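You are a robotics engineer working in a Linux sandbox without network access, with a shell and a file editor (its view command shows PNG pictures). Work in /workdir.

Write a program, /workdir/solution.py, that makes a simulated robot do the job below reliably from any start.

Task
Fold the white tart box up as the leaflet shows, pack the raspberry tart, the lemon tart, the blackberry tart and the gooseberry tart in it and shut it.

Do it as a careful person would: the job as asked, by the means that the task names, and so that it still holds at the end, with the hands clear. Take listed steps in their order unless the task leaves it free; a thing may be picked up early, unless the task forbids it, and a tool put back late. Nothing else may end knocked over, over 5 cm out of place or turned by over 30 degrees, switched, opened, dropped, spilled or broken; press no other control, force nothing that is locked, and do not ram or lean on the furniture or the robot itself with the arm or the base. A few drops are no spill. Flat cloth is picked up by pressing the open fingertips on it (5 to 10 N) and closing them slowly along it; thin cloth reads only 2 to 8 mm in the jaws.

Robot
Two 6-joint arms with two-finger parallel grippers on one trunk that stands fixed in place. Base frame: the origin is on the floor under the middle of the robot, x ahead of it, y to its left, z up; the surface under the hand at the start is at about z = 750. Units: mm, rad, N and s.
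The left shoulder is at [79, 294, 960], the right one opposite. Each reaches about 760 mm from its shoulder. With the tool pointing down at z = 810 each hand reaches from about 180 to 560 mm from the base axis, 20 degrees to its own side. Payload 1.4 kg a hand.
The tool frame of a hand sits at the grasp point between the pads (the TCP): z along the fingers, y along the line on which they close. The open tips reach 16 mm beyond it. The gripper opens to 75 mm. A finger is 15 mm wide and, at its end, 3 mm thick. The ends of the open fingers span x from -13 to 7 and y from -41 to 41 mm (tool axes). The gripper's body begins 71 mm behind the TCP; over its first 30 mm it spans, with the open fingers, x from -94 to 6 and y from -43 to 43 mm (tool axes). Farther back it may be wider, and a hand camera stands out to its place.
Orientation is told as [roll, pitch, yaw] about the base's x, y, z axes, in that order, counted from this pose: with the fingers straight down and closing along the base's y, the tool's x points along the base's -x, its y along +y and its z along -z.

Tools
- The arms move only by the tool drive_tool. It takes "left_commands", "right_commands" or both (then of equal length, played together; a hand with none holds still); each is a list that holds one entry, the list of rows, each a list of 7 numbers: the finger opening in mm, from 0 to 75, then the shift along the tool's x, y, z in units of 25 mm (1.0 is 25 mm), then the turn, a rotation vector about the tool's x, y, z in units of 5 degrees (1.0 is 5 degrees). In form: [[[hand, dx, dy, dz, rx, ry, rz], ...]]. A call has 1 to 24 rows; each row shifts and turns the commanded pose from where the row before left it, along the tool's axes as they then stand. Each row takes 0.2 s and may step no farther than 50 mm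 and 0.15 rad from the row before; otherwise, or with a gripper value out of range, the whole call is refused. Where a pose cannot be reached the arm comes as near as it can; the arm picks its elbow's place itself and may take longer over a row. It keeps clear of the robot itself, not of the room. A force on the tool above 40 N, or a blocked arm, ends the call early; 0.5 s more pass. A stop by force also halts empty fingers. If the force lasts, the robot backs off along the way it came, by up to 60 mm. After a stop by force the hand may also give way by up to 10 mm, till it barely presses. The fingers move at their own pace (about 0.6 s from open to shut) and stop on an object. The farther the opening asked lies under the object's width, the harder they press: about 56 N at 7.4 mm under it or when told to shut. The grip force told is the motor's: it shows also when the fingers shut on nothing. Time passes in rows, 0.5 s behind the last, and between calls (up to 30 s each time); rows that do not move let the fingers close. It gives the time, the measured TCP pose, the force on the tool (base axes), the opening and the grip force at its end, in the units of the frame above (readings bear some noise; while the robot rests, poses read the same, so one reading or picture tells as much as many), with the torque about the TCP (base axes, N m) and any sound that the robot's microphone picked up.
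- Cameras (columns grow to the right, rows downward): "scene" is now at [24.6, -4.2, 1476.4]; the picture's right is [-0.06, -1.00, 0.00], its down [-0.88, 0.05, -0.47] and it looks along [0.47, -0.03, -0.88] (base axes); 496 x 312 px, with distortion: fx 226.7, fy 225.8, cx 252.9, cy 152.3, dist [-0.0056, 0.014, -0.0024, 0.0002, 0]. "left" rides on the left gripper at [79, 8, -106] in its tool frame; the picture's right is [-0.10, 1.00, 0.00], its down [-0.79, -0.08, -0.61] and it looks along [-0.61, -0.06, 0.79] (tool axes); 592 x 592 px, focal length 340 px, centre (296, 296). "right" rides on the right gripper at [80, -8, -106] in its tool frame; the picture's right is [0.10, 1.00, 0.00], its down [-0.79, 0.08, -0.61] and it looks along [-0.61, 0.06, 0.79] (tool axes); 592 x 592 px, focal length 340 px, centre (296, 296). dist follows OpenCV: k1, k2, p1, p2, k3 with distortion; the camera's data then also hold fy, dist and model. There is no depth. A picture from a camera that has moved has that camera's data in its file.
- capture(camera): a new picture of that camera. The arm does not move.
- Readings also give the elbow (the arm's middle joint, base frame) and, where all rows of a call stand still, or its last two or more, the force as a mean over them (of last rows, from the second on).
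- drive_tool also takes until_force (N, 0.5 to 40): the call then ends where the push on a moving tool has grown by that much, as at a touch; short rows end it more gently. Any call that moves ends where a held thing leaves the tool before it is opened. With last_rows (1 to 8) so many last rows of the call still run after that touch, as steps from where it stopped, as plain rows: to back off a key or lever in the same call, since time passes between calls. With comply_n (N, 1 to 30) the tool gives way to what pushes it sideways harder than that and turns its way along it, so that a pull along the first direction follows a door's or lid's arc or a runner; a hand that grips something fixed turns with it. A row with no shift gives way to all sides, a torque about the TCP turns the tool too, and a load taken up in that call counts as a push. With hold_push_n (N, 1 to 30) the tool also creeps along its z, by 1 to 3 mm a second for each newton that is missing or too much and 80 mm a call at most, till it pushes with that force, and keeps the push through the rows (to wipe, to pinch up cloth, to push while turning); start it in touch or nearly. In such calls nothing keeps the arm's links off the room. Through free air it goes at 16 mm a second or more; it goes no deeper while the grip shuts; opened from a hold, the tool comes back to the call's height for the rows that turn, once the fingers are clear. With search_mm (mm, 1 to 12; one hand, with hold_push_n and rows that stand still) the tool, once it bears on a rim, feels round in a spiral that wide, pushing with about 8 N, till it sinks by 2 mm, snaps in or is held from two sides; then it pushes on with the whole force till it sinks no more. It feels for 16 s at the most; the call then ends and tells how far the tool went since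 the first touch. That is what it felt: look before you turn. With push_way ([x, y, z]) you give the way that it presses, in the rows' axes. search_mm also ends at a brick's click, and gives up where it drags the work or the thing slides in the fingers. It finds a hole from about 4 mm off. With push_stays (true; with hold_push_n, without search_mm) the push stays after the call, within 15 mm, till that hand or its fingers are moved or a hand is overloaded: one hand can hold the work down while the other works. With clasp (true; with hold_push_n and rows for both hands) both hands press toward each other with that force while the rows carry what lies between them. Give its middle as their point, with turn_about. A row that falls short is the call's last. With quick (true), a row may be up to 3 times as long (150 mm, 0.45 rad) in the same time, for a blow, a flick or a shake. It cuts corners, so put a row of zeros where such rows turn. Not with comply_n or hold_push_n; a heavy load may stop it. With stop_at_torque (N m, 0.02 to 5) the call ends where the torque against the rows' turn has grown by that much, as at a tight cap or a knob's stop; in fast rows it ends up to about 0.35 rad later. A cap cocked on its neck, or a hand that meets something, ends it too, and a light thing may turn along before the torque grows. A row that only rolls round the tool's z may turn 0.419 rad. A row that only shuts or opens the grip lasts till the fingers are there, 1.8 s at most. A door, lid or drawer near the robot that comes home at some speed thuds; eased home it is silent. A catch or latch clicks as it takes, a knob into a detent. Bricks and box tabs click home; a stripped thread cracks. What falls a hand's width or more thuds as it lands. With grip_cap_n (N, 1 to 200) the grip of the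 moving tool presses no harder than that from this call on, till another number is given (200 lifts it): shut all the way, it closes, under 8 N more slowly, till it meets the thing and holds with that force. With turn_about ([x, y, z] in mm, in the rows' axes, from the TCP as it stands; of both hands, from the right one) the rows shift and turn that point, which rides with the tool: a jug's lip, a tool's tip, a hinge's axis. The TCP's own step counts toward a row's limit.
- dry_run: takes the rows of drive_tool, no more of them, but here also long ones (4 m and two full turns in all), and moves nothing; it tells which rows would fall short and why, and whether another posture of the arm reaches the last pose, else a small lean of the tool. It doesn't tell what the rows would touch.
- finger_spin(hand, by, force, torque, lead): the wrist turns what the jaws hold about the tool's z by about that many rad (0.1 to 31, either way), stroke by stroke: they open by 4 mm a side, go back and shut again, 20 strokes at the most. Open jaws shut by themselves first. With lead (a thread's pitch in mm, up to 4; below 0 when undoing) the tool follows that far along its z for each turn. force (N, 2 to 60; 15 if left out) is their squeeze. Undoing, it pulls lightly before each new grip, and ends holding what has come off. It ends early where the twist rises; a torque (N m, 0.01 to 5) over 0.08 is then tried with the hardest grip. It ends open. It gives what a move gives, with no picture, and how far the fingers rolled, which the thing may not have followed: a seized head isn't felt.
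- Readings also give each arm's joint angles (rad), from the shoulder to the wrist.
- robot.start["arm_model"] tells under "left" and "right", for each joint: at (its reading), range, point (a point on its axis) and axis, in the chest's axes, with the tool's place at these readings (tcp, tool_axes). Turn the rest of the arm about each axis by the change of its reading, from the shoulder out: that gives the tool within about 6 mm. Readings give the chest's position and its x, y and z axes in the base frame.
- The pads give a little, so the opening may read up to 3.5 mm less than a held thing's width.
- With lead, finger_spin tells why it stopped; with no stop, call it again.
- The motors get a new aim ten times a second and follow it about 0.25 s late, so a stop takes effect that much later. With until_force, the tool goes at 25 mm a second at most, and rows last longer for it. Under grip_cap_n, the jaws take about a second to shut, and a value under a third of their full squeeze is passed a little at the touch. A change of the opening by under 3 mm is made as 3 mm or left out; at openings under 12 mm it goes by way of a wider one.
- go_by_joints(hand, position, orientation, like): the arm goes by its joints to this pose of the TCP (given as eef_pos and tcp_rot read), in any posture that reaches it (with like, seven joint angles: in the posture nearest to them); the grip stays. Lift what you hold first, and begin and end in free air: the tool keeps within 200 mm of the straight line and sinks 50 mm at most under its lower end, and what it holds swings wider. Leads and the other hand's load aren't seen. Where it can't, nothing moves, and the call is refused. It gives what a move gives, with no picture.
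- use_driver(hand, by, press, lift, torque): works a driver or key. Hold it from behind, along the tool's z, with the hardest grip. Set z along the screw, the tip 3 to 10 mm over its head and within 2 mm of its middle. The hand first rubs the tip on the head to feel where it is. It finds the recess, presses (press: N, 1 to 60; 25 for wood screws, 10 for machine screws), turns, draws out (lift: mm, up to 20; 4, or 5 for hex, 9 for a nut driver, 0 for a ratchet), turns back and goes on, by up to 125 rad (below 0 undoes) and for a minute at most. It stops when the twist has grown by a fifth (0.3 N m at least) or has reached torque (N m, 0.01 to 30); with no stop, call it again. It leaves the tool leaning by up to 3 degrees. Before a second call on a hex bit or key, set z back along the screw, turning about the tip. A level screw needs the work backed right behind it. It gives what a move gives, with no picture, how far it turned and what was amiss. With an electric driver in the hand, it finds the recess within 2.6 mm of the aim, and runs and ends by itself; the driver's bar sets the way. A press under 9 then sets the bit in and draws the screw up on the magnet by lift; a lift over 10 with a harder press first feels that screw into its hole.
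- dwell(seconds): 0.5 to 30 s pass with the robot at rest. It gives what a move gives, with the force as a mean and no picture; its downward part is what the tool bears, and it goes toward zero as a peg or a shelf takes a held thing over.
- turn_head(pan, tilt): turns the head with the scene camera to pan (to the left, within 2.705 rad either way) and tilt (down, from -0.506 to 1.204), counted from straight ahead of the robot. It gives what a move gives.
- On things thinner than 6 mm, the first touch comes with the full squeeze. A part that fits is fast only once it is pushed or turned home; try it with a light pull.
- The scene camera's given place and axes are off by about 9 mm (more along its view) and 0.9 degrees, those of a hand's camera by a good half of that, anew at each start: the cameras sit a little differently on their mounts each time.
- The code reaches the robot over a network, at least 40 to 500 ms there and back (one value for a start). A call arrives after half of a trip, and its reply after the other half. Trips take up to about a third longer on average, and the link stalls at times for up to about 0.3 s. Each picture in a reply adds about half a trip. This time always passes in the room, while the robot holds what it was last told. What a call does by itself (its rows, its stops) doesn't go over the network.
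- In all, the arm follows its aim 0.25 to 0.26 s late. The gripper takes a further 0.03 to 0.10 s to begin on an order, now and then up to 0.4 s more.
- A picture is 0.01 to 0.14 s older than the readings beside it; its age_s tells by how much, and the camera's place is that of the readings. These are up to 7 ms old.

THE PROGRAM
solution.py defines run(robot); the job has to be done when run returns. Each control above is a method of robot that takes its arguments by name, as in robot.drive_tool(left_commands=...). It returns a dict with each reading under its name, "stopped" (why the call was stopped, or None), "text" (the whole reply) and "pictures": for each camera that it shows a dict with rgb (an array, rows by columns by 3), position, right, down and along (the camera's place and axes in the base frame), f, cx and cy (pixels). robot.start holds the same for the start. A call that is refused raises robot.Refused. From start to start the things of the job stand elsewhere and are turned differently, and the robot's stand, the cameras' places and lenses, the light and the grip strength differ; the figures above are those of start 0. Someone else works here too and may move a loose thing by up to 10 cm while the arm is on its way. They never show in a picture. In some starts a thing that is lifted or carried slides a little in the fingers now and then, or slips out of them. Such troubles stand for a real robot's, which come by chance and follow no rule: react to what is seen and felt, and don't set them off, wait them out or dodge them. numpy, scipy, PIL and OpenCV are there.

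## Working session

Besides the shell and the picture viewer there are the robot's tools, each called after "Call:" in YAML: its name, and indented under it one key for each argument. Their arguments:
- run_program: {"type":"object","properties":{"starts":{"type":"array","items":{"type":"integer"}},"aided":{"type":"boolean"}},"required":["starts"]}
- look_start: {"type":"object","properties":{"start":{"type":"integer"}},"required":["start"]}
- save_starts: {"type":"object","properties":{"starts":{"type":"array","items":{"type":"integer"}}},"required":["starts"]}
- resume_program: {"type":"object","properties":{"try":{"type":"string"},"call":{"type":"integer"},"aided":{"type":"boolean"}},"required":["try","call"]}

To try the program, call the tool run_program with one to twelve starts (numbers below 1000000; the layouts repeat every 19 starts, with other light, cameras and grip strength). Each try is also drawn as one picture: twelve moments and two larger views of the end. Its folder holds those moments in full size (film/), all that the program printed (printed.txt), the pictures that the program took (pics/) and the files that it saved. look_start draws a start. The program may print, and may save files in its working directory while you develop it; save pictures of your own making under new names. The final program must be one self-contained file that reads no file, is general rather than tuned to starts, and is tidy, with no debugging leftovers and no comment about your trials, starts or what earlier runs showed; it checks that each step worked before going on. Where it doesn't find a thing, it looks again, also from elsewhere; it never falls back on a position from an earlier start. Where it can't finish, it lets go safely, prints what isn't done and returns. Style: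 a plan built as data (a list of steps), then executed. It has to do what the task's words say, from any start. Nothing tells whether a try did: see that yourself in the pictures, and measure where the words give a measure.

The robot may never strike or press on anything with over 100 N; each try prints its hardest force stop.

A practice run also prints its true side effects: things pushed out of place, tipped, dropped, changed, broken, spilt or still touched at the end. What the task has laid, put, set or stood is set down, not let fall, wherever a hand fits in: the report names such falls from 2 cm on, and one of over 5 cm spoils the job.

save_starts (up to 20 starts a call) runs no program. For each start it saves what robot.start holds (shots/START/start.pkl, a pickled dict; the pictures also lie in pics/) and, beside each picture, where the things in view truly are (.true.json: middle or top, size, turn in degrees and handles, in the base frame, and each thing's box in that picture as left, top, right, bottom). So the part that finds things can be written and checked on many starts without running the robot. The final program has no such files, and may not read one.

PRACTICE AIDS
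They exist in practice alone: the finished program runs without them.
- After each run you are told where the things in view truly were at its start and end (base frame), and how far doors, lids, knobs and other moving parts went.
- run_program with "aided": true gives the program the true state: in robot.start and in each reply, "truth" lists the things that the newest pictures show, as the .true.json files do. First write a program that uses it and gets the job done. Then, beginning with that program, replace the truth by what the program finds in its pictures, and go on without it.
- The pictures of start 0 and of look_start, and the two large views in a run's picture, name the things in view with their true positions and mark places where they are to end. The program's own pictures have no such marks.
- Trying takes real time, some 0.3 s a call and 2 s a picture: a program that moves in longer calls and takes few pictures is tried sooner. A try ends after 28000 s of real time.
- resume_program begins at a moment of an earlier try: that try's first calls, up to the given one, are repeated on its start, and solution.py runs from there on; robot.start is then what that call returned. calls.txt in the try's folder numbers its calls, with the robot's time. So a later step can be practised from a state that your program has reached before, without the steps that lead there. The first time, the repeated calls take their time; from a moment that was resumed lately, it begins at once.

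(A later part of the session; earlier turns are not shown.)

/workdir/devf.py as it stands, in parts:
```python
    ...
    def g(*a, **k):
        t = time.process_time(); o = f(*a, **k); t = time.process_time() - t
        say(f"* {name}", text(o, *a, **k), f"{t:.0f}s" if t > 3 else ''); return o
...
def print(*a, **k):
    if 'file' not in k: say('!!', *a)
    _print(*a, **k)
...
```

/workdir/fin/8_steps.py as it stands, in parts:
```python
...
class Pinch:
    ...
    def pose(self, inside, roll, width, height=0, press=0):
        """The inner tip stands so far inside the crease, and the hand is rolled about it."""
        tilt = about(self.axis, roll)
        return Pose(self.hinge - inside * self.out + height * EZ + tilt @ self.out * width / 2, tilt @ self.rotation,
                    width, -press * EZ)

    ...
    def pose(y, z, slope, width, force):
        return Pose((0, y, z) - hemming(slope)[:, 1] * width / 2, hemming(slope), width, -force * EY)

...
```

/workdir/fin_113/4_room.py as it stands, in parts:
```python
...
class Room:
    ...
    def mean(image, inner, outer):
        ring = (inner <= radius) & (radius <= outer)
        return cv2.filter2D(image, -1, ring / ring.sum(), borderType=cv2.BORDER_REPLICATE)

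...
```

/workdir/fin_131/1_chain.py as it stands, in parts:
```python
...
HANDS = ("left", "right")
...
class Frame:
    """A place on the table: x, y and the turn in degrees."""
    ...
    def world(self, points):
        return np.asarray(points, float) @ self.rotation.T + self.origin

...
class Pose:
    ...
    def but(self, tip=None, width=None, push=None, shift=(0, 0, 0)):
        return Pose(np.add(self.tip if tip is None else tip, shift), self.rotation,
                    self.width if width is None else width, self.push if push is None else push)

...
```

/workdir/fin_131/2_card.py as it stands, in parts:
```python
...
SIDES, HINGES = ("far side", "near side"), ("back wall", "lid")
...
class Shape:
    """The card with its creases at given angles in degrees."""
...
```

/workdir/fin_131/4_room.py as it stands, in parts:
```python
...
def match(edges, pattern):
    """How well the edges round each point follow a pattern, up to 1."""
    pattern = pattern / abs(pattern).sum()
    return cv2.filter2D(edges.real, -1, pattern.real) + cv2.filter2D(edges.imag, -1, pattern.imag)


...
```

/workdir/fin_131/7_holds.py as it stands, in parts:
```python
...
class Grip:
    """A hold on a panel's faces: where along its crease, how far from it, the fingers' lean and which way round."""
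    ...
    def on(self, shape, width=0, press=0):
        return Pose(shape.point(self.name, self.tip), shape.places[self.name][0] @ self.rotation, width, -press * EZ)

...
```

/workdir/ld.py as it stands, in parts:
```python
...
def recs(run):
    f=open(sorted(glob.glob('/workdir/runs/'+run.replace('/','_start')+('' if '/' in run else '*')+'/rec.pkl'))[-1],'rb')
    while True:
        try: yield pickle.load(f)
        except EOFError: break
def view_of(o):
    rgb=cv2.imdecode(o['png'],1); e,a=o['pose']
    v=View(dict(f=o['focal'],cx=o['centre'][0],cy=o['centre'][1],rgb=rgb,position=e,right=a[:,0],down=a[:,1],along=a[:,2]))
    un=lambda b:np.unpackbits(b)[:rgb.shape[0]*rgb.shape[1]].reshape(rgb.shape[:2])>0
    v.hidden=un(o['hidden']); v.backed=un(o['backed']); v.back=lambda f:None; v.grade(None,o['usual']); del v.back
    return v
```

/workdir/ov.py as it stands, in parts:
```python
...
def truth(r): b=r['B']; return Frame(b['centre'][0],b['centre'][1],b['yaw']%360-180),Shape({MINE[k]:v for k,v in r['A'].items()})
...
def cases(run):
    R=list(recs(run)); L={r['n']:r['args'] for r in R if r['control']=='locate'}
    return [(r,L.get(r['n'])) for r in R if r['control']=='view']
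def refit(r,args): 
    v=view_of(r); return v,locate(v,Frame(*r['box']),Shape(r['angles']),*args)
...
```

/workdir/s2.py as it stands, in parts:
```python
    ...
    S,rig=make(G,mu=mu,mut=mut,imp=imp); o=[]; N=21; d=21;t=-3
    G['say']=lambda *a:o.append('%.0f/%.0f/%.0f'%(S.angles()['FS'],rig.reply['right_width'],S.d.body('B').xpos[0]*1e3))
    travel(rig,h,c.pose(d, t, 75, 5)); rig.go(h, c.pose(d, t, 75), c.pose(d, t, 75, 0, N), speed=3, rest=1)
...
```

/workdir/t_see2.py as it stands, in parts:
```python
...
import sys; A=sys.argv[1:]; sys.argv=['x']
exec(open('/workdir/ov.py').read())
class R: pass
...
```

```bash
cd /workdir; sed -n 95,282p fin/3_vision.py
```

```text
            if len(corners) > 2:
                pixels = np.round(self.project(np.array(corners), pose) * 4).astype(np.int32)
                cv2.fillConvexPoly(mask, cv2.convexHull(pixels), 1, shift=2)
        return mask > 0


def in_front(polygon, position, along):
    """The part of a polygon that lies before a camera."""
    depth = (polygon - position) @ along - 15
    kept = []
    for i in range(len(polygon)):
        if depth[i - 1] * depth[i] < 0:
            kept.append(polygon[i] + (polygon[i - 1] - polygon[i]) * depth[i] / (depth[i] - depth[i - 1]))
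        if depth[i] >= 0:
            kept.append(polygon[i])
    return kept


class Outline:
    """Those edge samples of the card that a camera sees against the background or against a shaded face."""

    def __init__(self, view, pose, box, shape, skip=()):
        points, out, normals = shape.edges()

        def pixels_of(shift):
            return view.project(box.world(points + shift), pose)

        pixels = pixels_of(0)
        tangent = pixels_of(np.cross(out, normals)) - pixels
        length = np.linalg.norm(tangent, axis=1) + 1e-9
        across = np.c_[-tangent[:, 1], tangent[:, 0]] / length[:, None]
        across *= np.sign(((pixels_of(out) - pixels) * across).sum(1))[:, None]
        points = points + normals * np.sign(((pixels_of(normals) - pixels) * across).sum(1))[:, None] * CARD / 2
        pixels, shaded = pixels_of(0), shape.shaded(box.local(pose[0]))
        covered, shade = view.silhouette(box, shape, pose), view.silhouette(box, shape, pose, shaded)

        def all_in(mask, *offsets):
            return np.all([view.at(mask, pixels + offset * across) for offset in offsets], 0)

        depth = (box.world(points) - pose[0]) @ pose[1][:, 2]
        seen = view.shows(box.world(points), pose, 8) & (depth > 30) & ~np.isin(OWNERS, list(skip))
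        rim = np.isin(OWNERS, shaded) & all_in(covered & ~shade, 2, 4) & all_in(shade, -2)
        seen &= rim | all_in(~covered & ~view.dark, 2, 4)
        backed, doubtful = (rim | all_in(view.backed, 3))[seen], all_in(shade, -2)[seen]
        across[rim] *= -1
        self.points, self.pixels, self.across, self.owners = points[seen], pixels[seen], across[seen], OWNERS[seen]
        self.scale, self.sure = view.focal / depth[seen], backed & ~doubtful
        self.weight = np.minimum(length[seen], 1.0) * np.where(backed, 1.0, 0.3) * np.where(doubtful, 0.6, 1.0)

    def nearest_steps(self, view, reach):
        """The strongest step from card to wood within reach (pixels) of each sample, and a weight for it."""
        offsets = np.arange(-reach - 1.5, reach + 4.01, 0.25)
        line = self.pixels[:, None] + self.across[:, None] * offsets[None, :, None]
        profile = np.maximum(map_coordinates(view.tone, [line[..., 1], line[..., 0]], order=1, mode="nearest"), -0.15)
        steps = profile[:, :-22] - profile[:, 12:-10]
        best, height = steps.argmax(1), steps.max(1)
        inner, beyond = (profile[np.arange(len(best)), best + more] for more in (0, 22))
        true = (height > 0.12) & (inner > 0.25) & (inner - beyond > 0.06) & (best > 0) & (best < steps.shape[1] - 1)
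        return self.pixels + self.across * offsets[best + 6][:, None], np.clip(height / 0.45, 0, 1) * true


class Fit:
    """The card's place and folds and the camera's pose, fitted to the card's edges in a picture.

    slack tells how unsure the place is (mm, mm, degrees), loose how unsure the named creases are (degrees).
    """

    def __init__(self, view, box, shape, slack, loose=(), skip=()):
        self.view, self.pose, self.box, self.shape = view, view.pose, box, shape
        self.loose, self.skip = dict(loose), skip
        self.first = np.r_[box.values, [shape[name] for name in self.loose]]
        self.prior = np.r_[slack, list(self.loose.values()), view.spread] ** -2.0
        self.covariance, self.share, self.length = np.diag(1 / self.prior), 0.0, 0.0
        self.owners, self.scores = OWNERS[:0], np.zeros(0)

    def support(self):
        """The length of outline that is seen, less what should be seen and isn't and less for a far move."""
        moved = self.departure(0)[:3] ** 2 @ self.prior[:3]
        return self.length * (2.5 - 1.5 / max(self.share, 0.1)) - 40 * moved

    def evidence(self, names):
        """The part of the support that these panels give."""
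        return self.scores[np.isin(self.owners, names)].sum()

    def departure(self, change):
        """How far all unknowns have come from their first guesses."""
        own = np.r_[self.box.values, np.array([self.shape[name] for name in self.loose]) + change] - self.first
        return np.r_[own, rotvec(self.pose[1] @ self.view.pose[1].T), self.pose[0] - self.view.pose[0]]

    def motions(self, outline):
        """How each loose crease moves each sample."""
        motions = np.zeros(outline.points.shape + (len(self.loose),))
        for k, name in enumerate(self.loose):
            motions[..., k] = self.shape.motion(name, outline.points, outline.owners)
        return motions

    def misses(self, outline, found, motions, change):
        """How far the samples lie from the steps found for them, and how the unknowns move them."""
        (position, rotation), across = self.pose, outline.across
        points = self.box.world(outline.points + motions @ change)
        local = (points - position) @ rotation
        pull = np.c_[across, -(across * local[:, :2]).sum(1) / local[:, 2]] / local[:, 2:] @ rotation.T
        pull *= self.view.focal
        jac = np.c_[pull[:, :2], np.radians(np.cross(points - self.box.origin, pull)[:, 2]),
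                    np.einsum("ni,nik->nk", pull @ self.box.rotation, motions),
                    np.cross(pull, points - position), -pull]
        return ((self.view.project(points, self.pose) - found) * across).sum(1), jac

    def refine(self, *reaches):
        """Draws the outline onto the edges within ever smaller reaches (mm)."""
        for reach in reaches:
            outline = Outline(self.view, self.pose, self.box, self.shape, self.skip)
            if len(outline.points) < 10:
                self.share = self.length = 0.0
                break
            pixels = max(2.5, round(reach * np.median(outline.scale)))
            found, weight = outline.nearest_steps(self.view, pixels)
            motions, change = self.motions(outline), np.zeros(len(self.loose))
            tolerance = max(pixels / 4, 0.8, outline.scale.mean() * 0.7)
            for _ in range(3):
                miss, jac = self.misses(outline, found, motions, change)
                trust = weight * outline.weight / (4 + 4 * (miss / tolerance) ** 2)
                self.covariance = np.linalg.inv(np.diag(self.prior) + jac.T @ (jac * trust[:, None]))
                step = -self.covariance @ (self.prior * self.departure(change) + jac.T @ (trust * miss))
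                self.box, change = Frame(*(self.box.values + step[:3])), change + step[3:-6]
                self.pose = self.pose[0] + step[-3:], turn(step[-6:-3]) @ self.pose[1]
            hits = (np.abs(miss) < 1.0 + outline.scale) & (weight > 0)
            self.length, self.share = 4.0 * hits.sum(), hits.sum() / max((hits | outline.sure).sum(), 20)
            self.owners, self.scores = outline.owners, np.where(hits, 4.0, -6.0 * outline.sure)
            self.shape = self.shape.but({name: self.shape[name] + more for name, more in zip(self.loose, change)})
        return self

    def foresee(self):
        """How unsure the place (mm) and creases (degrees) would stay after this picture, and the outline's length."""
        outline = Outline(self.view, self.pose, self.box, self.shape)
        jac = self.misses(outline, outline.pixels, self.motions(outline), np.zeros(len(self.loose)))[1]
        weight = outline.weight * (outline.weight > 0.3)
        information = np.diag(self.prior) + jac.T @ (jac * weight[:, None]) / 16
        return np.sqrt(np.diag(np.linalg.inv(information))[:-6]), 4 * weight.sum()

    def covering(self, shape):
        """How many more pixels of card than of wood this shape covers."""
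        return self.view.votes[self.view.bright_part(self.box, shape, self.pose)].sum()

    def likely(self, shape, name, angles):
        """The three of these angles of a crease at which the card covers more card and less wood than nearby."""
        totals = np.array([self.covering(shape.but({name: angle})) for angle in angles])
        peaks = np.flatnonzero((totals >= np.r_[totals[1:], -np.inf]) & (totals > np.r_[-np.inf, totals[:-1]]))
        return angles[peaks[np.argsort(-totals[peaks])[:3]]]


def spread_of(reach, step):
    return np.arange(-round(reach / step), round(reach / step) + 1) * step


def align(view, box, shape, reach, swing, skip=()):
    """Fits the card in one picture when it may have slid by reach (mm) and turned by swing (degrees)."""
    slack, outline = [reach, reach, swing], Outline(view, view.pose, box, shape, skip)
    if len(outline.points) < 10:
        return Fit(view, box, shape, slack, skip=skip)
    scale = np.percentile(outline.scale, 75)
    step = max(min(reach / 8, 14), 2 / scale)
    some = slice(None, None, len(outline.points) // 100 + 1)
    outward = np.c_[outline.across, np.zeros(len(outline.across))] @ view.pose[1].T @ box.rotation
    outward *= (0.8 * step * scale / outline.scale)[:, None]
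    pairs = np.array([outline.points - outward, outline.points + outward])[:, some]
    pivot = np.average(outline.points, 0, outline.scale ** 2) * [1, 1, 0]
    smooth = cv2.GaussianBlur(np.clip(view.tone, 0.2, 0.7), (0, 0), 0.4 * step * scale)
    smooth[view.hidden] = smooth[[0, -1]] = smooth[:, [0, -1]] = np.nan
    shifts = np.array([(x, y, 0) for x, y in product(spread_of(reach, step), repeat=2)])
    places, scores = [], []
    for yaw in box.values[2] + spread_of(swing, step / 2.8):
        origins = box.world(pivot) + shifts - about(EZ, yaw) @ pivot
        inner, outer = view.at(smooth, view.project((pairs @ about(EZ, yaw).T)[:, None] + origins[:, None]))
        scores.append(np.nan_to_num(inner - outer) @ outline.weight[some])
        places.append(np.c_[origins[:, :2], np.full(len(origins), yaw)])
    places, scores = np.concatenate(places), np.concatenate(scores)
    fits = [Fit(view, box, shape, slack, skip=skip).refine(8, 5, 3, 2, 2)]
    while len(fits) < 5 and not (len(fits) > 1 and reach < 50 and fits[-1].share > 0.85):
        best = places[scores.argmax()]
        scores[np.linalg.norm((places - best) * [1, 1, 2.8], axis=1) < 2.5 * step] = -np.inf
        fits.append(Fit(view, box, shape, slack, skip=skip))
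        fits[-1].box = Frame(*best)
        fits[-1].refine(2 * step, 1.2 * step, 0.7 * step, 2, 2)
    return max(fits, key=Fit.support)


def locate(view, box, shape, reach, swing, unsure):
```

View /workdir/v/a.png

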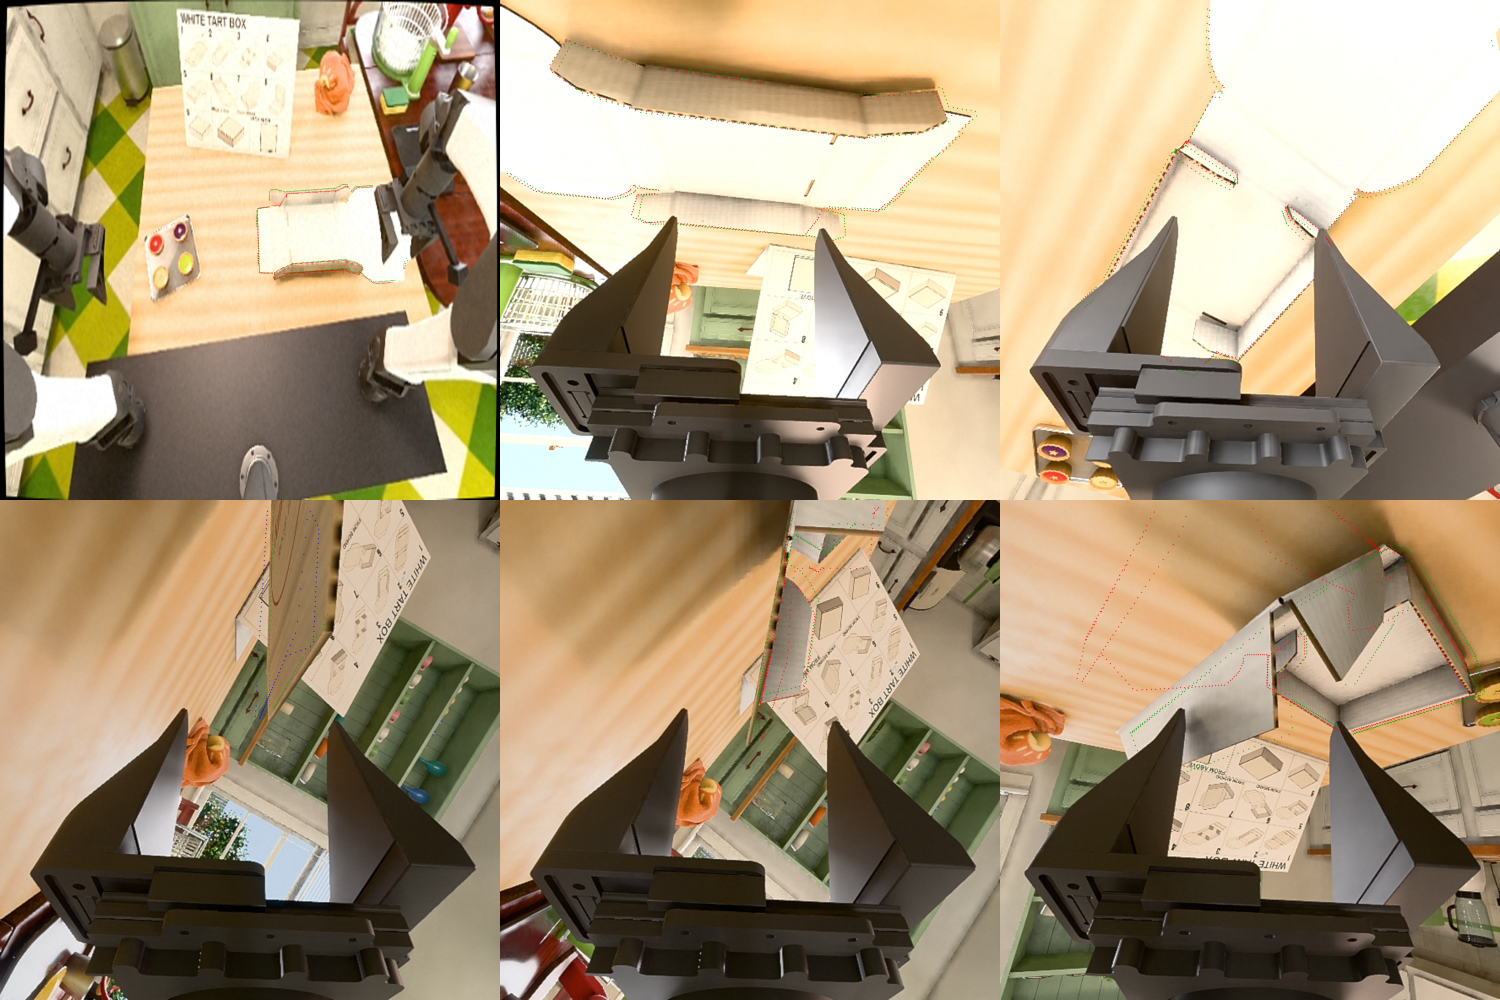

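```bash
cd /workdir; sed -n '/^== 16 /,$p' runs/131_start111/log.txt | W=130 ./F | sed -n '34,62p' | sed -E 's/ (BW|FL|FWg|LID|NW)-?[0-9]+//g'; sed -n 1,35p fin/8_steps.py; grep -n "def name_tarts" -A22 fin/*.py; python3 - <<'E'
exec(open('ld.py').read())
for o in recs('131/111'):
    if 421<=o['n']<=433 and 'r' in o: print(o['n'],o['control'],round(o['r']['left_width'],1),round(o['r']['left_gripper_force'],2))
E
```

```text
!! pack the raspberry tart: the raspberry tart is not where it should be
 #444 l g[37,-39,93] e[0,-1,1] w74.9 G0 F[1,3,1] B[407,-135,-4] 
 #445 l g[18,-21,154] e[0,-1,-1] w74.9 G0 F[1,1,-3] B[407,-135,-4] NS
 #447 l g[48,495,180] e[0,-1,-3] w74.9 G0 F[4,1,1] B[407,-135,-4]
= #448 scene r140 share0.93 len1708 moved[87,-41,-18] err[-4,4,1] cam[0,0,0]
 #449 r g[-104,-60,113] e[-3,-1,0] w74.9 G0 F[-2,-1,2] B[407,-135,-4]
= #450 hand r20 share0.97 len800 moved[2,-1,0] err[-1,3,2] cam[0,0,1]
 #451 r g[-164,-275,180] e[0,1,-1] w74.9 G0 F[0,0,-2] B[407,-135,-4] 
= #452 scene r140 share0.84 len1664 moved[0,1,-1] err[-1,3,1] cam[0,0,0]
* find_tarts r[-131,-286] l[-7,-1] b[-12,-1] g[-6,0] sheet[456,116,14] 
 #453 r g[-104,-60,113] e[-2,1,1] w74.9 G0 F[0,-1,3] B[407,-135,-4] N
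= #454 hand r45 share0.96 len832 moved[-1,-1,1] err[-2,2,2] cam[0,0,0]
* best_route right comfort38 cost2 z[0,0,-100] x[-87,50,0] at[31,-34,12] 
 #455 r g[-46,16,94] e[1,2,0] w74.9 G0 F[-6,-2,0] B[407,-135,-4]
* spot_tarts  
!! pack the raspberry tart: the raspberry tart is not where it should be
 #457 r g[-45,17,94] e[-1,2,1] w74.9 G0 F[-5,-2,0] B[407,-135,-4]
 #458 r g[-45,17,164] e[0,2,-1] w74.9 G0 F[1,1,-3] B[407,-135,-4]
 #459 r g[-165,-273,180] e[0,2,1] w74.9 G0 F[4,0,1] B[407,-135,-4] NS
= #460 scene r140 share0.87 len1644 moved[-1,1,-1] err[-4,4,1] cam[0,0,0]
 #461 r g[-72,-124,213] e[0,1,0] w74.9 G0 F[-5,-2,-2] B[407,-135,-4] 
= #462 hand r20 share0.95 len1144 moved[3,18,0] err[-1,22,0] cam[0,-1,7]
 #463 r g[-158,-297,180] e[-1,1,0] w74.9 G0 F[4,-1,0] B[407,-135,-4] 
= #464 scene r140 share0.86 len1632 moved[-2,-18,0] err[-3,4,1] cam[0,0,0]
* find_tarts r[-131,-286] l[-7,-2] b[-12,-1] g[-6,0] sheet[456,116,14] 
 #465 r g[-104,-60,113] e[-2,2,0] w74.9 G0 F[1,0,3] B[407,-135,-4] NS
= #466 hand r45 share0.96 len804 moved[1,-1,1] err[-2,3,2] cam[0,0,0]
* best_route right comfort38 cost1 z[0,0,-100] x[-87,50,0] at[31,-34,12] 
 #467 r g[-47,15,94] e[1,1,1] w74.9 G0 F[-5,-3,-1] B[407,-135,-4]
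# ---------------------------------------------------------------- getting ready


def find_tarts(rig, view):
    """Finds the baking sheet and the tarts that are not packed yet in the head's picture."""
    discs = [disc for disc in find_discs(view, np.array([420, 0]), 450, TABLE + RIM, 0.26)
             if rig.room.depth[rig.room.cells(disc.middle)] > -20]

    def tarts_round(middle):
        near = [disc for disc in discs if np.linalg.norm(disc.middle - middle) < 85]
        return sum(max((likeness(disc, name) for disc in near), default=0) for name in FILLINGS)

    if rig.sheet is None:
        if not discs:
            raise Trouble("there are no tarts to be seen")
        middles = [(one.middle + other.middle) / 2 for one, other in product(discs, discs)]
        rig.sheet, rig.tarts = rig.room.find_sheet(view, Frame(*max(middles, key=tarts_round)[:2], 0)), {}
    seen = name_tarts(discs, dict.fromkeys(FILLINGS, rig.sheet.origin) | rig.all_tarts())
    rig.tarts |= {name: middle for name, middle in seen.items() if name not in rig.packed}
    rig.sort_things()


def find_things(rig):
    """Finds the flat blank, the table and the tarts."""
    rig.park(*HANDS)
    for pan, swing in ((-0.1, 60), (-0.35, 180), (0.15, 180)):
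        rig.call("turn_head", pan=pan, tilt=1.1)
        rig.room = rig.eye = rig.sheet = None
        with suppress(Trouble):
            find_tarts(rig, rig.survey(reach=260, swing=swing))
            if len(rig.tarts) == len(FILLINGS):
                return
    raise Trouble("the blank and the four tarts are not all to be seen")


fin/4_room.py:148:def name_tarts(discs, last):
fin/4_room.py-149-    """Shares the tarts' names out among the spots by their colour and by where they were last; gives their middles."""
fin/4_room.py-150-    worths = np.zeros((len(FILLINGS), len(discs) + len(FILLINGS)))
fin/4_room.py-151-    for (i, name), (k, disc) in product(enumerate(FILLINGS), enumerate(discs)):
fin/4_room.py-152-        moved = np.linalg.norm((disc.middle - last[name])[:2])
fin/4_room.py-153-        worths[i, k] = likeness(disc, name) - np.interp(moved, (65, 130, 220), (0, 0.13, 0.35))
fin/4_room.py-154-    return {name: discs[k].middle for name, k in zip(FILLINGS, linear_sum_assignment(-worths)[1]) if k < len(discs)}
421 drive_tool 74.9 0.0
422 drive_tool 66.1 0.0
423 drive_tool 46.5 0.4
424 go_by_joints 46.9 0.4
425 drive_tool 46.9 0.1
426 dwell 46.9 0.5
427 dwell 46.9 0.7
428 dwell 46.9 0.9
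429 drive_tool 46.9 0.1
430 drive_tool 46.9 0.1
431 drive_tool 46.9 0.1
432 capture 46.9 0.1
433 drive_tool 46.9 0.1
```

```bash
cd /workdir; cat > t_g25.py <<'E'
import re,glob,sys,numpy as np
from collections import defaultdict
by=defaultdict(list);fail=defaultdict(int)
for f in sorted(glob.glob('runs/12[5-9]_start*/log.txt')+glob.glob('runs/13*_start*/log.txt')):
    step=None;prev=None
    for l in open(f):
        if l.startswith('== '): step=int(l.split()[1]) if l.split()[1].isdigit() else -1
        m=re.match(r'= #(\d+) (hand|scene) r(\d+) share(\S+) len(\d+) moved\[(.*?)\] err\[(.*?)\]',l)
        if re.match(r'\? #\d+ locate failed r25',l): fail[step]+=1
        if m:
            mv,er=(np.array([float(x) for x in m[g].split(',')]) for g in (6,7))
            if m[3]=='25' and prev is not None:
                d=np.hypot(*mv[:2]); by[step].append(d)
                if d>=15: print(f[5:-8],step,'#'+m[1],'share',m[4],'len',m[5],'moved',mv,'err',er,'err before',prev)
            prev=er
for s in sorted(by): print(s,len(by[s]),'fails',fail[s],np.percentile(by[s],[50,90,99]).round())
E
python3 t_g25.py
```

```text
128_start57 13 #372 share 0.89 len 440 moved [-24. -13.   2.] err [-27. -22.   0.] err before [-3. -9. -1.]
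128_start62 8 #314 share 1.00 len 796 moved [-21.   4.   3.] err [-35.   1.   2.] err before [-14.  -3.  -1.]
128_start62 11 #360 share 0.95 len 252 moved [16.  2. -1.] err [  3. -11.  -2.] err before [-13. -13.  -1.]
128_start66 13 #380 share 1.00 len 544 moved [15.  8.  4.] err [25. 27.  6.] err before [10. 19.  2.]
128_start70 3 #147 share 0.72 len 420 moved [ -9. -18.   0.] err [-18. -15.  -1.] err before [-9.  3.  0.]
128_start70 13 #477 share 0.98 len 484 moved [-20. -13.   1.] err [-30. -15.   1.] err before [-10.  -2.   0.]
129_start58 14 #412 share 1.00 len 212 moved [-3. 27.  4.] err [ 9. 39.  7.] err before [12. 13.  2.]
129_start62 9 #307 share 1.00 len 1056 moved [20.  9.  0.] err [ 5. -2. -2.] err before [-15. -12.  -2.]
129_start62 10 #320 share 0.99 len 288 moved [-14.   8.   0.] err [-26.  -3.  -2.] err before [-12. -11.  -2.]
129_start74 6 #267 share 0.78 len 152 moved [  1. -19.  -1.] err [ 7. -7.  1.] err before [ 7. 12.  1.]
129_start76 14 #403 share 0.80 len 444 moved [-15.  -2.   2.] err [-17.  -9.   0.] err before [-2. -7. -2.]
129_start76 21 #566 share 1.00 len 176 moved [-11. -11.  -1.] err [-22.  -7.  -2.] err before [-11.   4.  -1.]
129_start76 21 #577 share 0.88 len 388 moved [ -8. -14.   2.] err [-17.  -3.   0.] err before [-9. 11. -2.]
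129_start86 5 #231 share 0.99 len 368 moved [ 7. 14.  0.] err [15. 15.  1.] err before [8. 1. 1.]
130_start100 9 #319 share 0.96 len 512 moved [-20.   0.   4.] err [-37. -14.   3.] err before [-17. -14.  -1.]
130_start100 14 #412 share 0.90 len 352 moved [-14.  -7.   0.] err [-31. -26.  -1.] err before [-17. -19.  -1.]
130_start105 10 #334 share 0.93 len 512 moved [-12.  13.   2.] err [-7. 22.  3.] err before [5. 8. 1.]
130_start105 14 #423 share 0.96 len 524 moved [ 2. 32.  5.] err [ 7. 39.  6.] err before [5. 7. 1.]
130_start106 14 #398 share 0.95 len 320 moved [13. 10.  1.] err [5. 4. 1.] err before [-8. -5.  0.]
130_start108 10 #308 share 0.87 len 536 moved [-13.  18.  -2.] err [-24.  16.  -1.] err before [-12.  -1.   0.]
130_start109 14 #380 share 0.99 len 352 moved [12. 11.  2.] err [14.  0.  1.] err before [  2. -10.  -1.]
130_start96 15 #474 share 0.99 len 704 moved [-10.  17.  -1.] err [12. 16.  2.] err before [22. -1.  3.]
130_start96 15 #483 share 1.00 len 704 moved [-9. 18. -1.] err [14. 16.  2.] err before [23. -2.  3.]
131_start103 9 #372 share 0.99 len 560 moved [14.  6.  0.] err [11.  5. -2.] err before [-2. -1. -1.]
131_start110 14 #406 share 0.98 len 480 moved [24. 12.  1.] err [29.  2.  0.] err before [  5. -10.  -1.]
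2 216 fails 0 [3. 6. 8.]
3 226 fails 2 [ 4.  7. 11.]
4 251 fails 2 [ 3.  6. 10.]
5 48 fails 0 [ 6.  8. 14.]
6 47 fails 0 [ 5. 10. 16.]
7 10 fails 0 [3. 5. 6.]
8 58 fails 0 [ 4.  9. 17.]
9 92 fails 4 [ 7. 12. 20.]
10 83 fails 0 [ 6. 11. 19.]
11 57 fails 0 [ 4.  9. 15.]
12 85 fails 0 [ 4.  8. 11.]
13 49 fails 3 [ 3.  9. 26.]
14 44 fails 3 [ 9. 16. 30.]
15 17 fails 1 [ 5. 14. 20.]
21 4 fails 0 [11. 16. 16.]
```

```bash
cd /workdir; cat ov.py; cat > t_net.py <<'E'
import sys; A=sys.argv[1:]; sys.argv=['x']
exec(open('/workdir/ov.py').read())
runs=[d[5:].replace('_start','/') for p in A for d in sorted(glob.glob(f'runs/{p}_start*'))]
for run in runs:
    for r,args in cases(run):
        if r['step']==14 and args[0]==25 and r['B']:
            try: f=refit(r,args)[1]
            except Trouble: print(run,r['n'],'fail'); continue
            b0,s0=Frame(*r['box']),Shape(r['angles']); v=view_of(r); g=Grip('flap',0,18,0,1)
            seen=s0.but({h:f.shape[h] for h in HINGES})
            p0=b0.world(g.on(s0).tip); p1=f.box.world(g.on(seen).tip)
            p1=v.pose[0]+v.pose[1]@f.pose[1].T@(p1-f.pose[0])
            tb,ts=truth(r); pt=b0.world(g.on(ts).tip)
            R=b0.rotation@g.on(s0).rotation
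            print(run,r['n'],'net(along,normal,depth)',((p1-p0)@R).round(),'by true angles',((pt-p0)@R).round(),'moved',(f.box.values-b0.values).round(),'len',f.length,{k:round(f.shape[k]-s0[k]) for k in HINGES})
E
python3 t_net.py 128 129 130 131 2>&1 | cut -c1-190
```

```text
"""ov.py RUN n,n,.. [size]: recorded views with the true card (green) and the refitted one (red)"""
exec(open('/workdir/rm.py').read().split("if __name__")[0])
MINE = {'NS': 'near side', 'FS': 'far side', 'NFe': 'near front ear', 'FFe': 'far front ear', 'NBe': 'near back ear', 'FBe': 'far back ear', 'FW': 'front wall', 'WT': 'wall top', 'IW': 'inner wall', 'BW': 'back wall', 'LID': 'lid', 'NW': 'near wing', 'FWg': 'far wing', 'FL': 'flap'}
def truth(r): b=r['B']; return Frame(b['centre'][0],b['centre'][1],b['yaw']%360-180),Shape({MINE[k]:v for k,v in r['A'].items()})
def recs(run):
    f=open(sorted(glob.glob('/workdir/runs/'+run.replace('/','_start')+('' if '/' in run else '*')+'/rec.pkl'))[-1],'rb')
    while True:
        try: yield pickle.load(f)
        except EOFError: break
def cases(run):
    R=list(recs(run)); L={r['n']:r['args'] for r in R if r['control']=='locate'}
    return [(r,L.get(r['n'])) for r in R if r['control']=='view']
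def refit(r,args): 
    v=view_of(r); return v,locate(v,Frame(*r['box']),Shape(r['angles']),*args)
def draw(v,items,size=400,crop=True):
    im=np.ascontiguousarray(v.rgb[...,::-1]); k=4 if v.size[0]<500 else 2; im=cv2.resize(im,None,fx=k,fy=k,interpolation=cv2.INTER_CUBIC); P=[]
    for box,shape,pose,c in items:
        o=Outline(v,pose,box,shape)
        for p in o.pixels: cv2.circle(im,tuple(np.round((p+.5)*k-.5).astype(int).tolist()),1,c,-1); P.append((p+.5)*k)
    if crop and P:
        P=np.array(P); c=(P.min(0)+P.max(0))/2; s=(P.max(0)-P.min(0)).max()+40; im=cv2.getRectSubPix(im,(int(s),int(s)),tuple(c.tolist()))
    return cv2.resize(im,(size,size),interpolation=cv2.INTER_AREA)
if sys.argv[0].endswith('ov.py'):
    ns=[int(x) for x in sys.argv[2].split(',')]; T=[]; size=int(sys.argv[3]) if len(sys.argv)>3 else 450
    for r,args in cases(sys.argv[1]):
        if r['n'] in ns:
            v=view_of(r); it=[(*truth(r),v.pose,(0,160,0))] if r['B'] else []
            try: f=refit(r,args)[1]; it.append((f.box,f.shape,f.pose,(0,0,255)))
            except Exception as e: print(r['n'],repr(e)); it.append((Frame(*r['box']),Shape(r['angles']),v.pose,(255,0,0)))
            T.append(draw(v,it,size,'full' not in sys.argv))
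    mont(T,min(len(T),3 if len(T)!=4 else 2))
128/58 460 net(along,normal,depth) [15.  7.  5.] by true angles [-0.  0. -0.] moved [-2.  7. -2.] len 392.0 {'back wall': 0, 'lid': 0}
128/63 375 net(along,normal,depth) [ 4. -2.  1.] by true angles [ 0. -1. -0.] moved [ 4. -4. -2.] len 236.0 {'back wall': 0, 'lid': 0}
128/66 393 net(along,normal,depth) [ 0. -2.  1.] by true angles [-0. -0. -1.] moved [ 5. -5. -1.] len 276.0 {'back wall': 0, 'lid': 0}
128/71 423 net(along,normal,depth) [14.  4.  4.] by true angles [ 0.  0. -1.] moved [-2.  4. -2.] len 352.0 {'back wall': 0, 'lid': 0}
128/73 400 net(along,normal,depth) [ 3. -2.  1.] by true angles [-0.  0. -1.] moved [ 3. -4. -2.] len 280.0 {'back wall': 0, 'lid': 0}
129/58 412 net(along,normal,depth) [-13.  34.  23.] by true angles [-0.  3.  0.] moved [-3. 27.  4.] len 212.0 {'back wall': 2, 'lid': 2}
129/58 423 fail
129/60 373 net(along,normal,depth) [12. -2. -4.] by true angles [-0. -1. -0.] moved [-12.  -3.   0.] len 404.0 {'back wall': -2, 'lid': 3}
129/62 453 net(along,normal,depth) [ 6.  2. -5.] by true angles [-0.  1.  0.] moved [-10.  -3.   1.] len 884.0 {'back wall': 2, 'lid': -1}
129/74 429 net(along,normal,depth) [6. 0. 3.] by true angles [-0. -2.  0.] moved [-10.   5.   1.] len 284.0 {'back wall': 2, 'lid': -2}
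129/76 403 net(along,normal,depth) [ 8. -8. -3.] by true angles [ 0. -1.  0.] moved [-15.  -2.   2.] len 444.0 {'back wall': -1, 'lid': 1}
129/78 365 net(along,normal,depth) [-4.  8. 10.] by true angles [-0. -0.  0.] moved [7. 9. 1.] len 456.0 {'back wall': 1, 'lid': -1}
129/83 406 net(along,normal,depth) [-7.  5.  5.] by true angles [-0.  1.  0.] moved [ 8.  4. -0.] len 196.0 {'back wall': 0, 'lid': 0}
129/84 420 net(along,normal,depth) [-2.  2.  5.] by true angles [-0. -0.  0.] moved [-2.  5.  1.] len 264.0 {'back wall': -1, 'lid': 2}
129/84 432 net(along,normal,depth) [ 3. -0.  7.] by true angles [-0.  4.  1.] moved [-4.  8.  1.] len 1324.0 {'back wall': 0, 'lid': -2}
129/86 408 net(along,normal,depth) [ 9. -1. -3.] by true angles [-0. -1.  0.] moved [-8. -1. -0.] len 516.0 {'back wall': 0, 'lid': 0}
129/88 367 net(along,normal,depth) [6. 9. 4.] by true angles [0. 5. 0.] moved [-5.  5.  0.] len 364.0 {'back wall': 1, 'lid': 1}
129/91 392 net(along,normal,depth) [ 4.  1. -6.] by true angles [-0.  1. -0.] moved [-0. -7. -1.] len 272.0 {'back wall': -1, 'lid': 3}
129/94 449 net(along,normal,depth) [ 3.  0. 10.] by true angles [0. 6. 0.] moved [ 0. 11.  1.] len 524.0 {'back wall': -1, 'lid': 0}
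130/100 412 net(along,normal,depth) [13. -3. -8.] by true angles [-0.  6.  0.] moved [-14.  -7.   0.] len 352.0 {'back wall': 0, 'lid': 0}
130/101 382 net(along,normal,depth) [ 7. -0. -4.] by true angles [0. 6. 0.] moved [-10.   2.   0.] len 284.0 {'back wall': 1, 'lid': -1}
130/104 373 net(along,normal,depth) [7. 8. 4.] by true angles [0. 5. 0.] moved [-7.  7.  1.] len 288.0 {'back wall': 1, 'lid': 1}
130/105 423 net(along,normal,depth) [-11.  12.  29.] by true angles [-0.  3.  0.] moved [ 2. 32.  5.] len 524.0 {'back wall': 2, 'lid': -4}
130/105 434 net(along,normal,depth) [ 0.  5. 10.] by true angles [-0.  0.  1.] moved [ 2.  6. -0.] len 860.0 {'back wall': -3, 'lid': 3}
130/106 398 net(along,normal,depth) [-15.   8.  11.] by true angles [-0. -4.  0.] moved [13. 10.  1.] len 320.0 {'back wall': 3, 'lid': -4}
130/108 387 fail
130/108 395 net(along,normal,depth) [ 5. -0. -6.] by true angles [-0.  0. -0.] moved [-8. -5.  0.] len 912.0 {'back wall': 2, 'lid': -1}
130/109 380 net(along,normal,depth) [-22.   5.  12.] by true angles [-0. -5. -0.] moved [12. 11.  2.] len 352.0 {'back wall': 0, 'lid': 0}
130/111 370 net(along,normal,depth) [ 1.  5. -2.] by true angles [-0.  1. -0.] moved [ 4. -2. -1.] len 264.0 {'back wall': -1, 'lid': 2}
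130/112 409 net(along,normal,depth) [10.  6.  2.] by true angles [-0.  4.  0.] moved [-3.  1. -1.] len 420.0 {'back wall': 2, 'lid': 0}
130/95 377 net(along,normal,depth) [6. 5. 3.] by true angles [0. 4. 0.] moved [-4.  4. -0.] len 356.0 {'back wall': 1, 'lid': 0}
130/95 389 net(along,normal,depth) [ 6. 24. -2.] by true angles [-0. 17. 10.] moved [-10.  -3.   1.] len 244.0 {'back wall': 9, 'lid': -3}
130/96 451 net(along,normal,depth) [-3.  4. -0.] by true angles [0. 1. 0.] moved [2. 0. 0.] len 200.0 {'back wall': 0, 'lid': 1}
130/99 525 net(along,normal,depth) [ 7.  1. -1.] by true angles [-0.  3.  0.] moved [-6. -2. -0.] len 368.0 {'back wall': 0, 'lid': 2}
131/102 397 net(along,normal,depth) [-4. 12.  8.] by true angles [-0.  5.  0.] moved [-8. 10.  3.] len 144.0 {'back wall': 1, 'lid': 0}
131/103 463 net(along,normal,depth) [ 1. -1. -9.] by true angles [-0.  3.  0.] moved [ -7. -10.   1.] len 532.0 {'back wall': 2, 'lid': -1}
131/107 370 net(along,normal,depth) [7. 8. 0.] by true angles [-0.  1.  0.] moved [-7.  3. -0.] len 400.0 {'back wall': 7, 'lid': -8}
131/110 398 fail
131/110 406 net(along,normal,depth) [-27.   9.  14.] by true angles [-0. -3.  0.] moved [24. 12.  1.] len 480.0 {'back wall': 4, 'lid': -4}
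131/111 399 net(along,normal,depth) [20.  4. -6.] by true angles [-0.  1. -0.] moved [-9. -6. -2.] len 128.0 {'back wall': 1, 'lid': 0}
131/113 504 net(along,normal,depth) [-1.  3.  8.] by true angles [-0. -4.  0.] moved [3. 8. 0.] len 260.0 {'back wall': 0, 'lid': 0}
131/114 374 net(along,normal,depth) [ 2. -2. -5.] by true angles [0. 3. 0.] moved [-4. -6.  0.] len 596.0 {'back wall': 1, 'lid': 0}
131/115 408 net(along,normal,depth) [ 4. -2.  4.] by true angles [0. 4. 0.] moved [-0.  4. -1.] len 116.0 {'back wall': -1, 'lid': 0}
131/119 391 net(along,normal,depth) [1. 4. 2.] by true angles [ 0.  6. -0.] moved [-5.  3.  1.] len 816.0 {'back wall': 1, 'lid': -1}
131/130 429 net(along,normal,depth) [ 8.  4. -0.] by true angles [ 0.  2. -0.] moved [-9.  0.  0.] len 272.0 {'back wall': 1, 'lid': 0}
131/97 387 net(along,normal,depth) [-0.  6.  4.] by true angles [-0. -2.  0.] moved [-0.  5.  0.] len 236.0 {'back wall': 0, 'lid': 0}
131/98 386 net(along,normal,depth) [ 3. -3. -0.] by true angles [-0. -1. -0.] moved [-5. -2.  0.] len 316.0 {'back wall': -2, 'lid': 2}
```

```bash
cd /workdir; cat > t_h.py <<'E'
exec(open('ld.py').read())
M=[]
for d in sorted(glob.glob('runs/13[01]_start*')):
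    run=d[5:].replace('_start','/'); R=[o for o in recs(run) if 'r' in o]
    i=0
    while i<len(R)-3:
        if all(o['control']=='dwell' for o in R[i:i+3]):
            h=min(HANDS,key=lambda h:R[i]['r'][h+'_width']); f=[o['r'][h+'_gripper_force'] for o in R[i:i+3]]
            later=[o['r'][h+'_gripper_force'] for o in R[i+3:i+7]]
            M.append((np.mean(f),np.mean(later),R[i]['r'][h+'_width'],run,R[i]['n'],f)); i+=3
        else: i+=1
for m in sorted(M)[:14]: print(f"{m[0]:.2f} later {m[1]:.2f} w{m[2]:.1f}",*m[3:])
print(len(M),np.percentile([m[0] for m in M],[10,25,50,75,90,100]).round(1))
R=[o['r'] for o in recs('131/111') if 'r' in o]; f=np.array([r['right_gripper_force'] for r in R if r['right_width']>70]); print(len(f),f.mean(),f.std(),(f==0).mean())
L=[(o['n'],[t for t in o['r'].get('truth',[]) if 'leaflet' in t['name']]) for o in recs('131/113') if 'r' in o]
last=None
for n,t in L:
    if t:
        c=(tuple(np.round(t[0]['centre'][:2])),round(t[0]['yaw']))
        if c!=last: print(n,c)
        last=c
E
python3 t_h.py; grep "^==" runs/131_start113/log.txt | cut -c1-60
```

```text
0.63 later 0.93 w47.3 131/114 400 [0.3, 0.7, 0.9]
0.70 later 0.10 w46.9 131/111 426 [0.5, 0.7, 0.9]
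1.23 later 0.88 w46.8 131/119 433 [1.2, 1.4, 1.1]
1.37 later 1.72 w47.4 130/104 434 [1.5, 1.3, 1.3]
1.43 later 1.35 w46.8 130/109 471 [1.0, 1.8, 1.5]
1.43 later 1.68 w46.5 130/111 491 [1.1, 1.5, 1.7]
1.50 later 1.48 w47.4 130/101 446 [1.5, 1.9, 1.1]
1.50 later 1.55 w47.4 130/101 471 [1.6, 1.2, 1.7]
1.50 later 1.68 w47.4 130/101 418 [1.7, 1.5, 1.3]
1.53 later 1.40 w47.5 131/119 487 [1.7, 1.3, 1.6]
1.57 later 1.75 w47.5 130/105 551 [1.7, 1.6, 1.4]
1.60 later 1.67 w47.6 131/97 463 [1.5, 1.6, 1.7]
1.63 later 1.65 w47.5 131/102 486 [1.3, 2.0, 1.6]
1.63 later 1.65 w47.5 131/102 511 [1.3, 1.5, 2.1]
99 [1.6 1.8 2.1 2.4 2.7 3.2]
268 0.13955223880597015 0.9668010535378276 0.48507462686567165
1 ((np.float64(613.0), np.float64(-284.0)), -87)
255 ((np.float64(641.0), np.float64(-291.0)), -95)
482 ((np.float64(651.0), np.float64(-295.0)), -97)
== 0 find the blank and the tarts #0 t0 B[332,-243,-12] 
== 1 learn the arms' errors #4 t9 B[332,-243,-12] 
== 2 stand one side up #35 t79 B[332,-243,-12] 
== 3 stand the other side up #168 t471 B[336,-228,-1] FBe-18
== 4 turn the four ears in #240 t692 B[401,-190,-28] FBe-18 
== 5 raise the front wall #303 t900 B[346,-311,-2] FBe86 FFe
== 6 bend the wall top over #319 t953 B[343,-317,-2] FBe86 F
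== 7 lock the inner wall #344 t1039 B[376,-179,-10] FBe86 FF
== 8 raise the back wall #366 t1099 B[376,-178,-10] FBe86 FF
== 9 start the near wing #381 t1153 B[403,-146,-18] BW34 FBe
== 10 bend the far wing #403 t1229 B[327,-163,13] BW34 FBe87
== 11 bend the near wing #425 t1320 B[459,-95,-77] BW34 FBe8
== 12 press the near wing in #436 t1358 B[448,-140,-85] BW33
== 13 press the far wing in #483 t1503 B[431,-155,-12] BW30 
== 14 fold the flap in #502 t1569 B[426,-151,-11] BW30 FBe86
== 15 set the box ready #514 t1615 B[425,-145,-10] BW30 FBe8
== 16 pack the raspberry tart #526 t1652 B[477,-29,0] BW31 F
== 17 pack the lemon tart #554 t1719 B[477,-29,0] BW31 FBe86
== 18 pack the blackberry tart #580 t1779 B[477,-29,0] BW31 
== 19 pack the gooseberry tart #606 t1847 B[477,-29,0] BW31 
== 20 see that all four are in #630 t1908 B[477,-29,0] BW31 
== 21 shut the lid #643 t1948 B[477,-29,0] BW31 FBe86 FFe90 
== end #685 t2092 B[475,-17,1] BW88 FBe89 FFe90 FL85 FS90 FW
```

```bash
cd /workdir; cat > t_lid.py <<'E'
import sys; A=sys.argv[1:]; sys.argv=['x']
exec(open('/workdir/ov.py').read())
runs=[d[5:].replace('_start','/') for p in A for d in sorted(glob.glob(f'runs/{p}_start*'))]
for run in runs:
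    for r,args in cases(run):
        if r['step']==14 and args and 'flap' in args[2] and r['B']:
            out=[]
            for more in ({},{'lid':(-4,36)}):
                try:
                    f=refit(r,(args[0],args[1],more|args[2]))[1]; out.append(f"LID{f.shape['lid']:.0f} BW{f.shape['back wall']:.0f} FL{f.shape['flap']:.0f} sh{f.share:.2f} len{f.length:.0f}")
                except Trouble: out.append('fail')
            print(run,r['n'],r['camera'][0],f"true LID{r['A']['LID']:.0f} BW{r['A']['BW']:.0f} FL{r['A']['FL']:.0f} |",' | '.join(out),flush=True)
E
python3 t_lid.py 131 > /tmp/a.txt & python3 t_lid.py 130 > /tmp/b.txt; wait; cat /tmp/b.txt /tmp/a.txt
```

```text
130/100 421 r true LID-2 BW30 FL68 | LID-1 BW27 FL72 sh0.97 len1704 | LID-1 BW27 FL72 sh0.97 len1700
130/101 392 r true LID-2 BW31 FL68 | LID-2 BW32 FL65 sh0.93 len1764 | LID-3 BW32 FL65 sh0.93 len1772
130/104 383 r true LID-2 BW31 FL65 | LID0 BW30 FL66 sh0.93 len1944 | LID0 BW30 FL66 sh0.96 len1940
130/105 432 r true LID18 BW32 FL53 | LID15 BW34 FL54 sh0.97 len1584 | LID18 BW31 FL50 sh0.98 len1496
130/105 443 r true LID26 BW31 FL63 | LID24 BW33 FL61 sh0.97 len1900 | LID25 BW32 FL60 sh0.97 len1860
130/106 408 r true LID-1 BW35 FL64 | LID0 BW34 FL66 sh0.94 len1500 | LID0 BW34 FL67 sh0.96 len1544
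130/108 391 s true LID-3 BW33 FL1 | LID-2 BW32 FL4 sh0.93 len2024 | LID-1 BW30 FL16 sh0.94 len2072
130/108 393 r true LID-3 BW33 FL1 | LID0 BW30 FL4 sh0.97 len1332 | LID1 BW30 FL4 sh0.97 len1332
130/108 404 r true LID-2 BW32 FL66 | LID1 BW28 FL69 sh0.98 len1604 | LID1 BW28 FL69 sh0.98 len1676
130/109 391 r true LID-1 BW35 FL65 | LID-2 BW35 FL65 sh0.97 len1140 | LID-2 BW35 FL65 sh0.97 len1156
130/111 379 r true LID-1 BW32 FL64 | LID-2 BW32 FL66 sh0.97 len1520 | LID-2 BW32 FL66 sh0.96 len1504
130/112 419 r true LID-2 BW30 FL65 | LID-1 BW29 FL66 sh0.91 len1636 | LID-1 BW29 FL66 sh0.92 len1640
130/95 387 r true LID-1 BW32 FL65 | LID-0 BW31 FL0 sh0.92 len1412 | LID-0 BW31 FL0 sh0.92 len1416
130/95 395 s true LID-2 BW31 FL66 | LID1 BW26 FL71 sh0.97 len2304 | LID2 BW25 FL71 sh0.97 len2292
130/95 397 r true LID-2 BW31 FL66 | LID-0 BW30 FL71 sh0.99 len1692 | LID-1 BW31 FL71 sh0.99 len1684
130/96 461 r true LID-1 BW30 FL65 | LID1 BW29 FL66 sh0.96 len1600 | LID1 BW29 FL66 sh0.96 len1588
130/99 534 r true LID-2 BW31 FL67 | LID-2 BW30 FL68 sh0.99 len1128 | LID-1 BW30 FL68 sh0.99 len1184
131/102 407 r true LID-1 BW34 FL63 | LID-1 BW33 FL68 sh0.90 len1372 | LID-1 BW33 FL68 sh0.91 len1360
131/103 472 r true LID-1 BW32 FL67 | LID4 BW30 FL57 sh0.87 len1324 | LID1 BW30 FL60 sh0.95 len1688
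131/107 379 r true LID-1 BW35 FL63 | LID-1 BW34 FL67 sh0.88 len1296 | LID-1 BW34 FL66 sh0.88 len1292
131/110 402 s true LID-3 BW31 FL1 | LID-5 BW28 FL0 sh0.94 len2052 | LID-4 BW28 FL0 sh0.93 len2028
131/110 404 r true LID-3 BW31 FL1 | LID-4 BW32 FL8 sh0.95 len1436 | LID-4 BW32 FL7 sh0.96 len1440
131/110 415 r true LID17 BW37 FL62 | LID-2 BW32 FL63 sh0.83 len852 | LID30 BW27 FL63 sh0.94 len808
131/111 409 r true LID-2 BW31 FL65 | LID-1 BW30 FL66 sh0.93 len1344 | LID-1 BW30 FL66 sh0.93 len1336
131/113 514 r true LID4 BW30 FL67 | LID4 BW30 FL65 sh0.98 len1452 | LID4 BW30 FL65 sh0.98 len1464
131/114 383 r true LID-2 BW33 FL67 | LID-2 BW33 FL65 sh0.93 len1640 | LID-2 BW33 FL65 sh0.92 len1648
131/115 418 r true LID-1 BW32 FL66 | LID-2 BW32 FL70 sh0.95 len1444 | LID-2 BW32 FL69 sh0.95 len1432
131/119 401 r true LID8 BW31 FL66 | LID10 BW28 FL69 sh0.96 len1904 | LID10 BW29 FL69 sh0.96 len1900
131/130 439 r true LID-2 BW31 FL66 | LID0 BW29 FL67 sh0.97 len1684 | LID2 BW28 FL66 sh0.97 len1660
131/97 396 r true LID-1 BW32 FL66 | LID-0 BW31 FL66 sh0.95 len1460 | LID-0 BW31 FL66 sh0.95 len1448
131/98 396 r true LID-2 BW30 FL68 | LID-3 BW31 FL72 sh0.96 len1688 | LID-2 BW31 FL72 sh0.96 len1652
```

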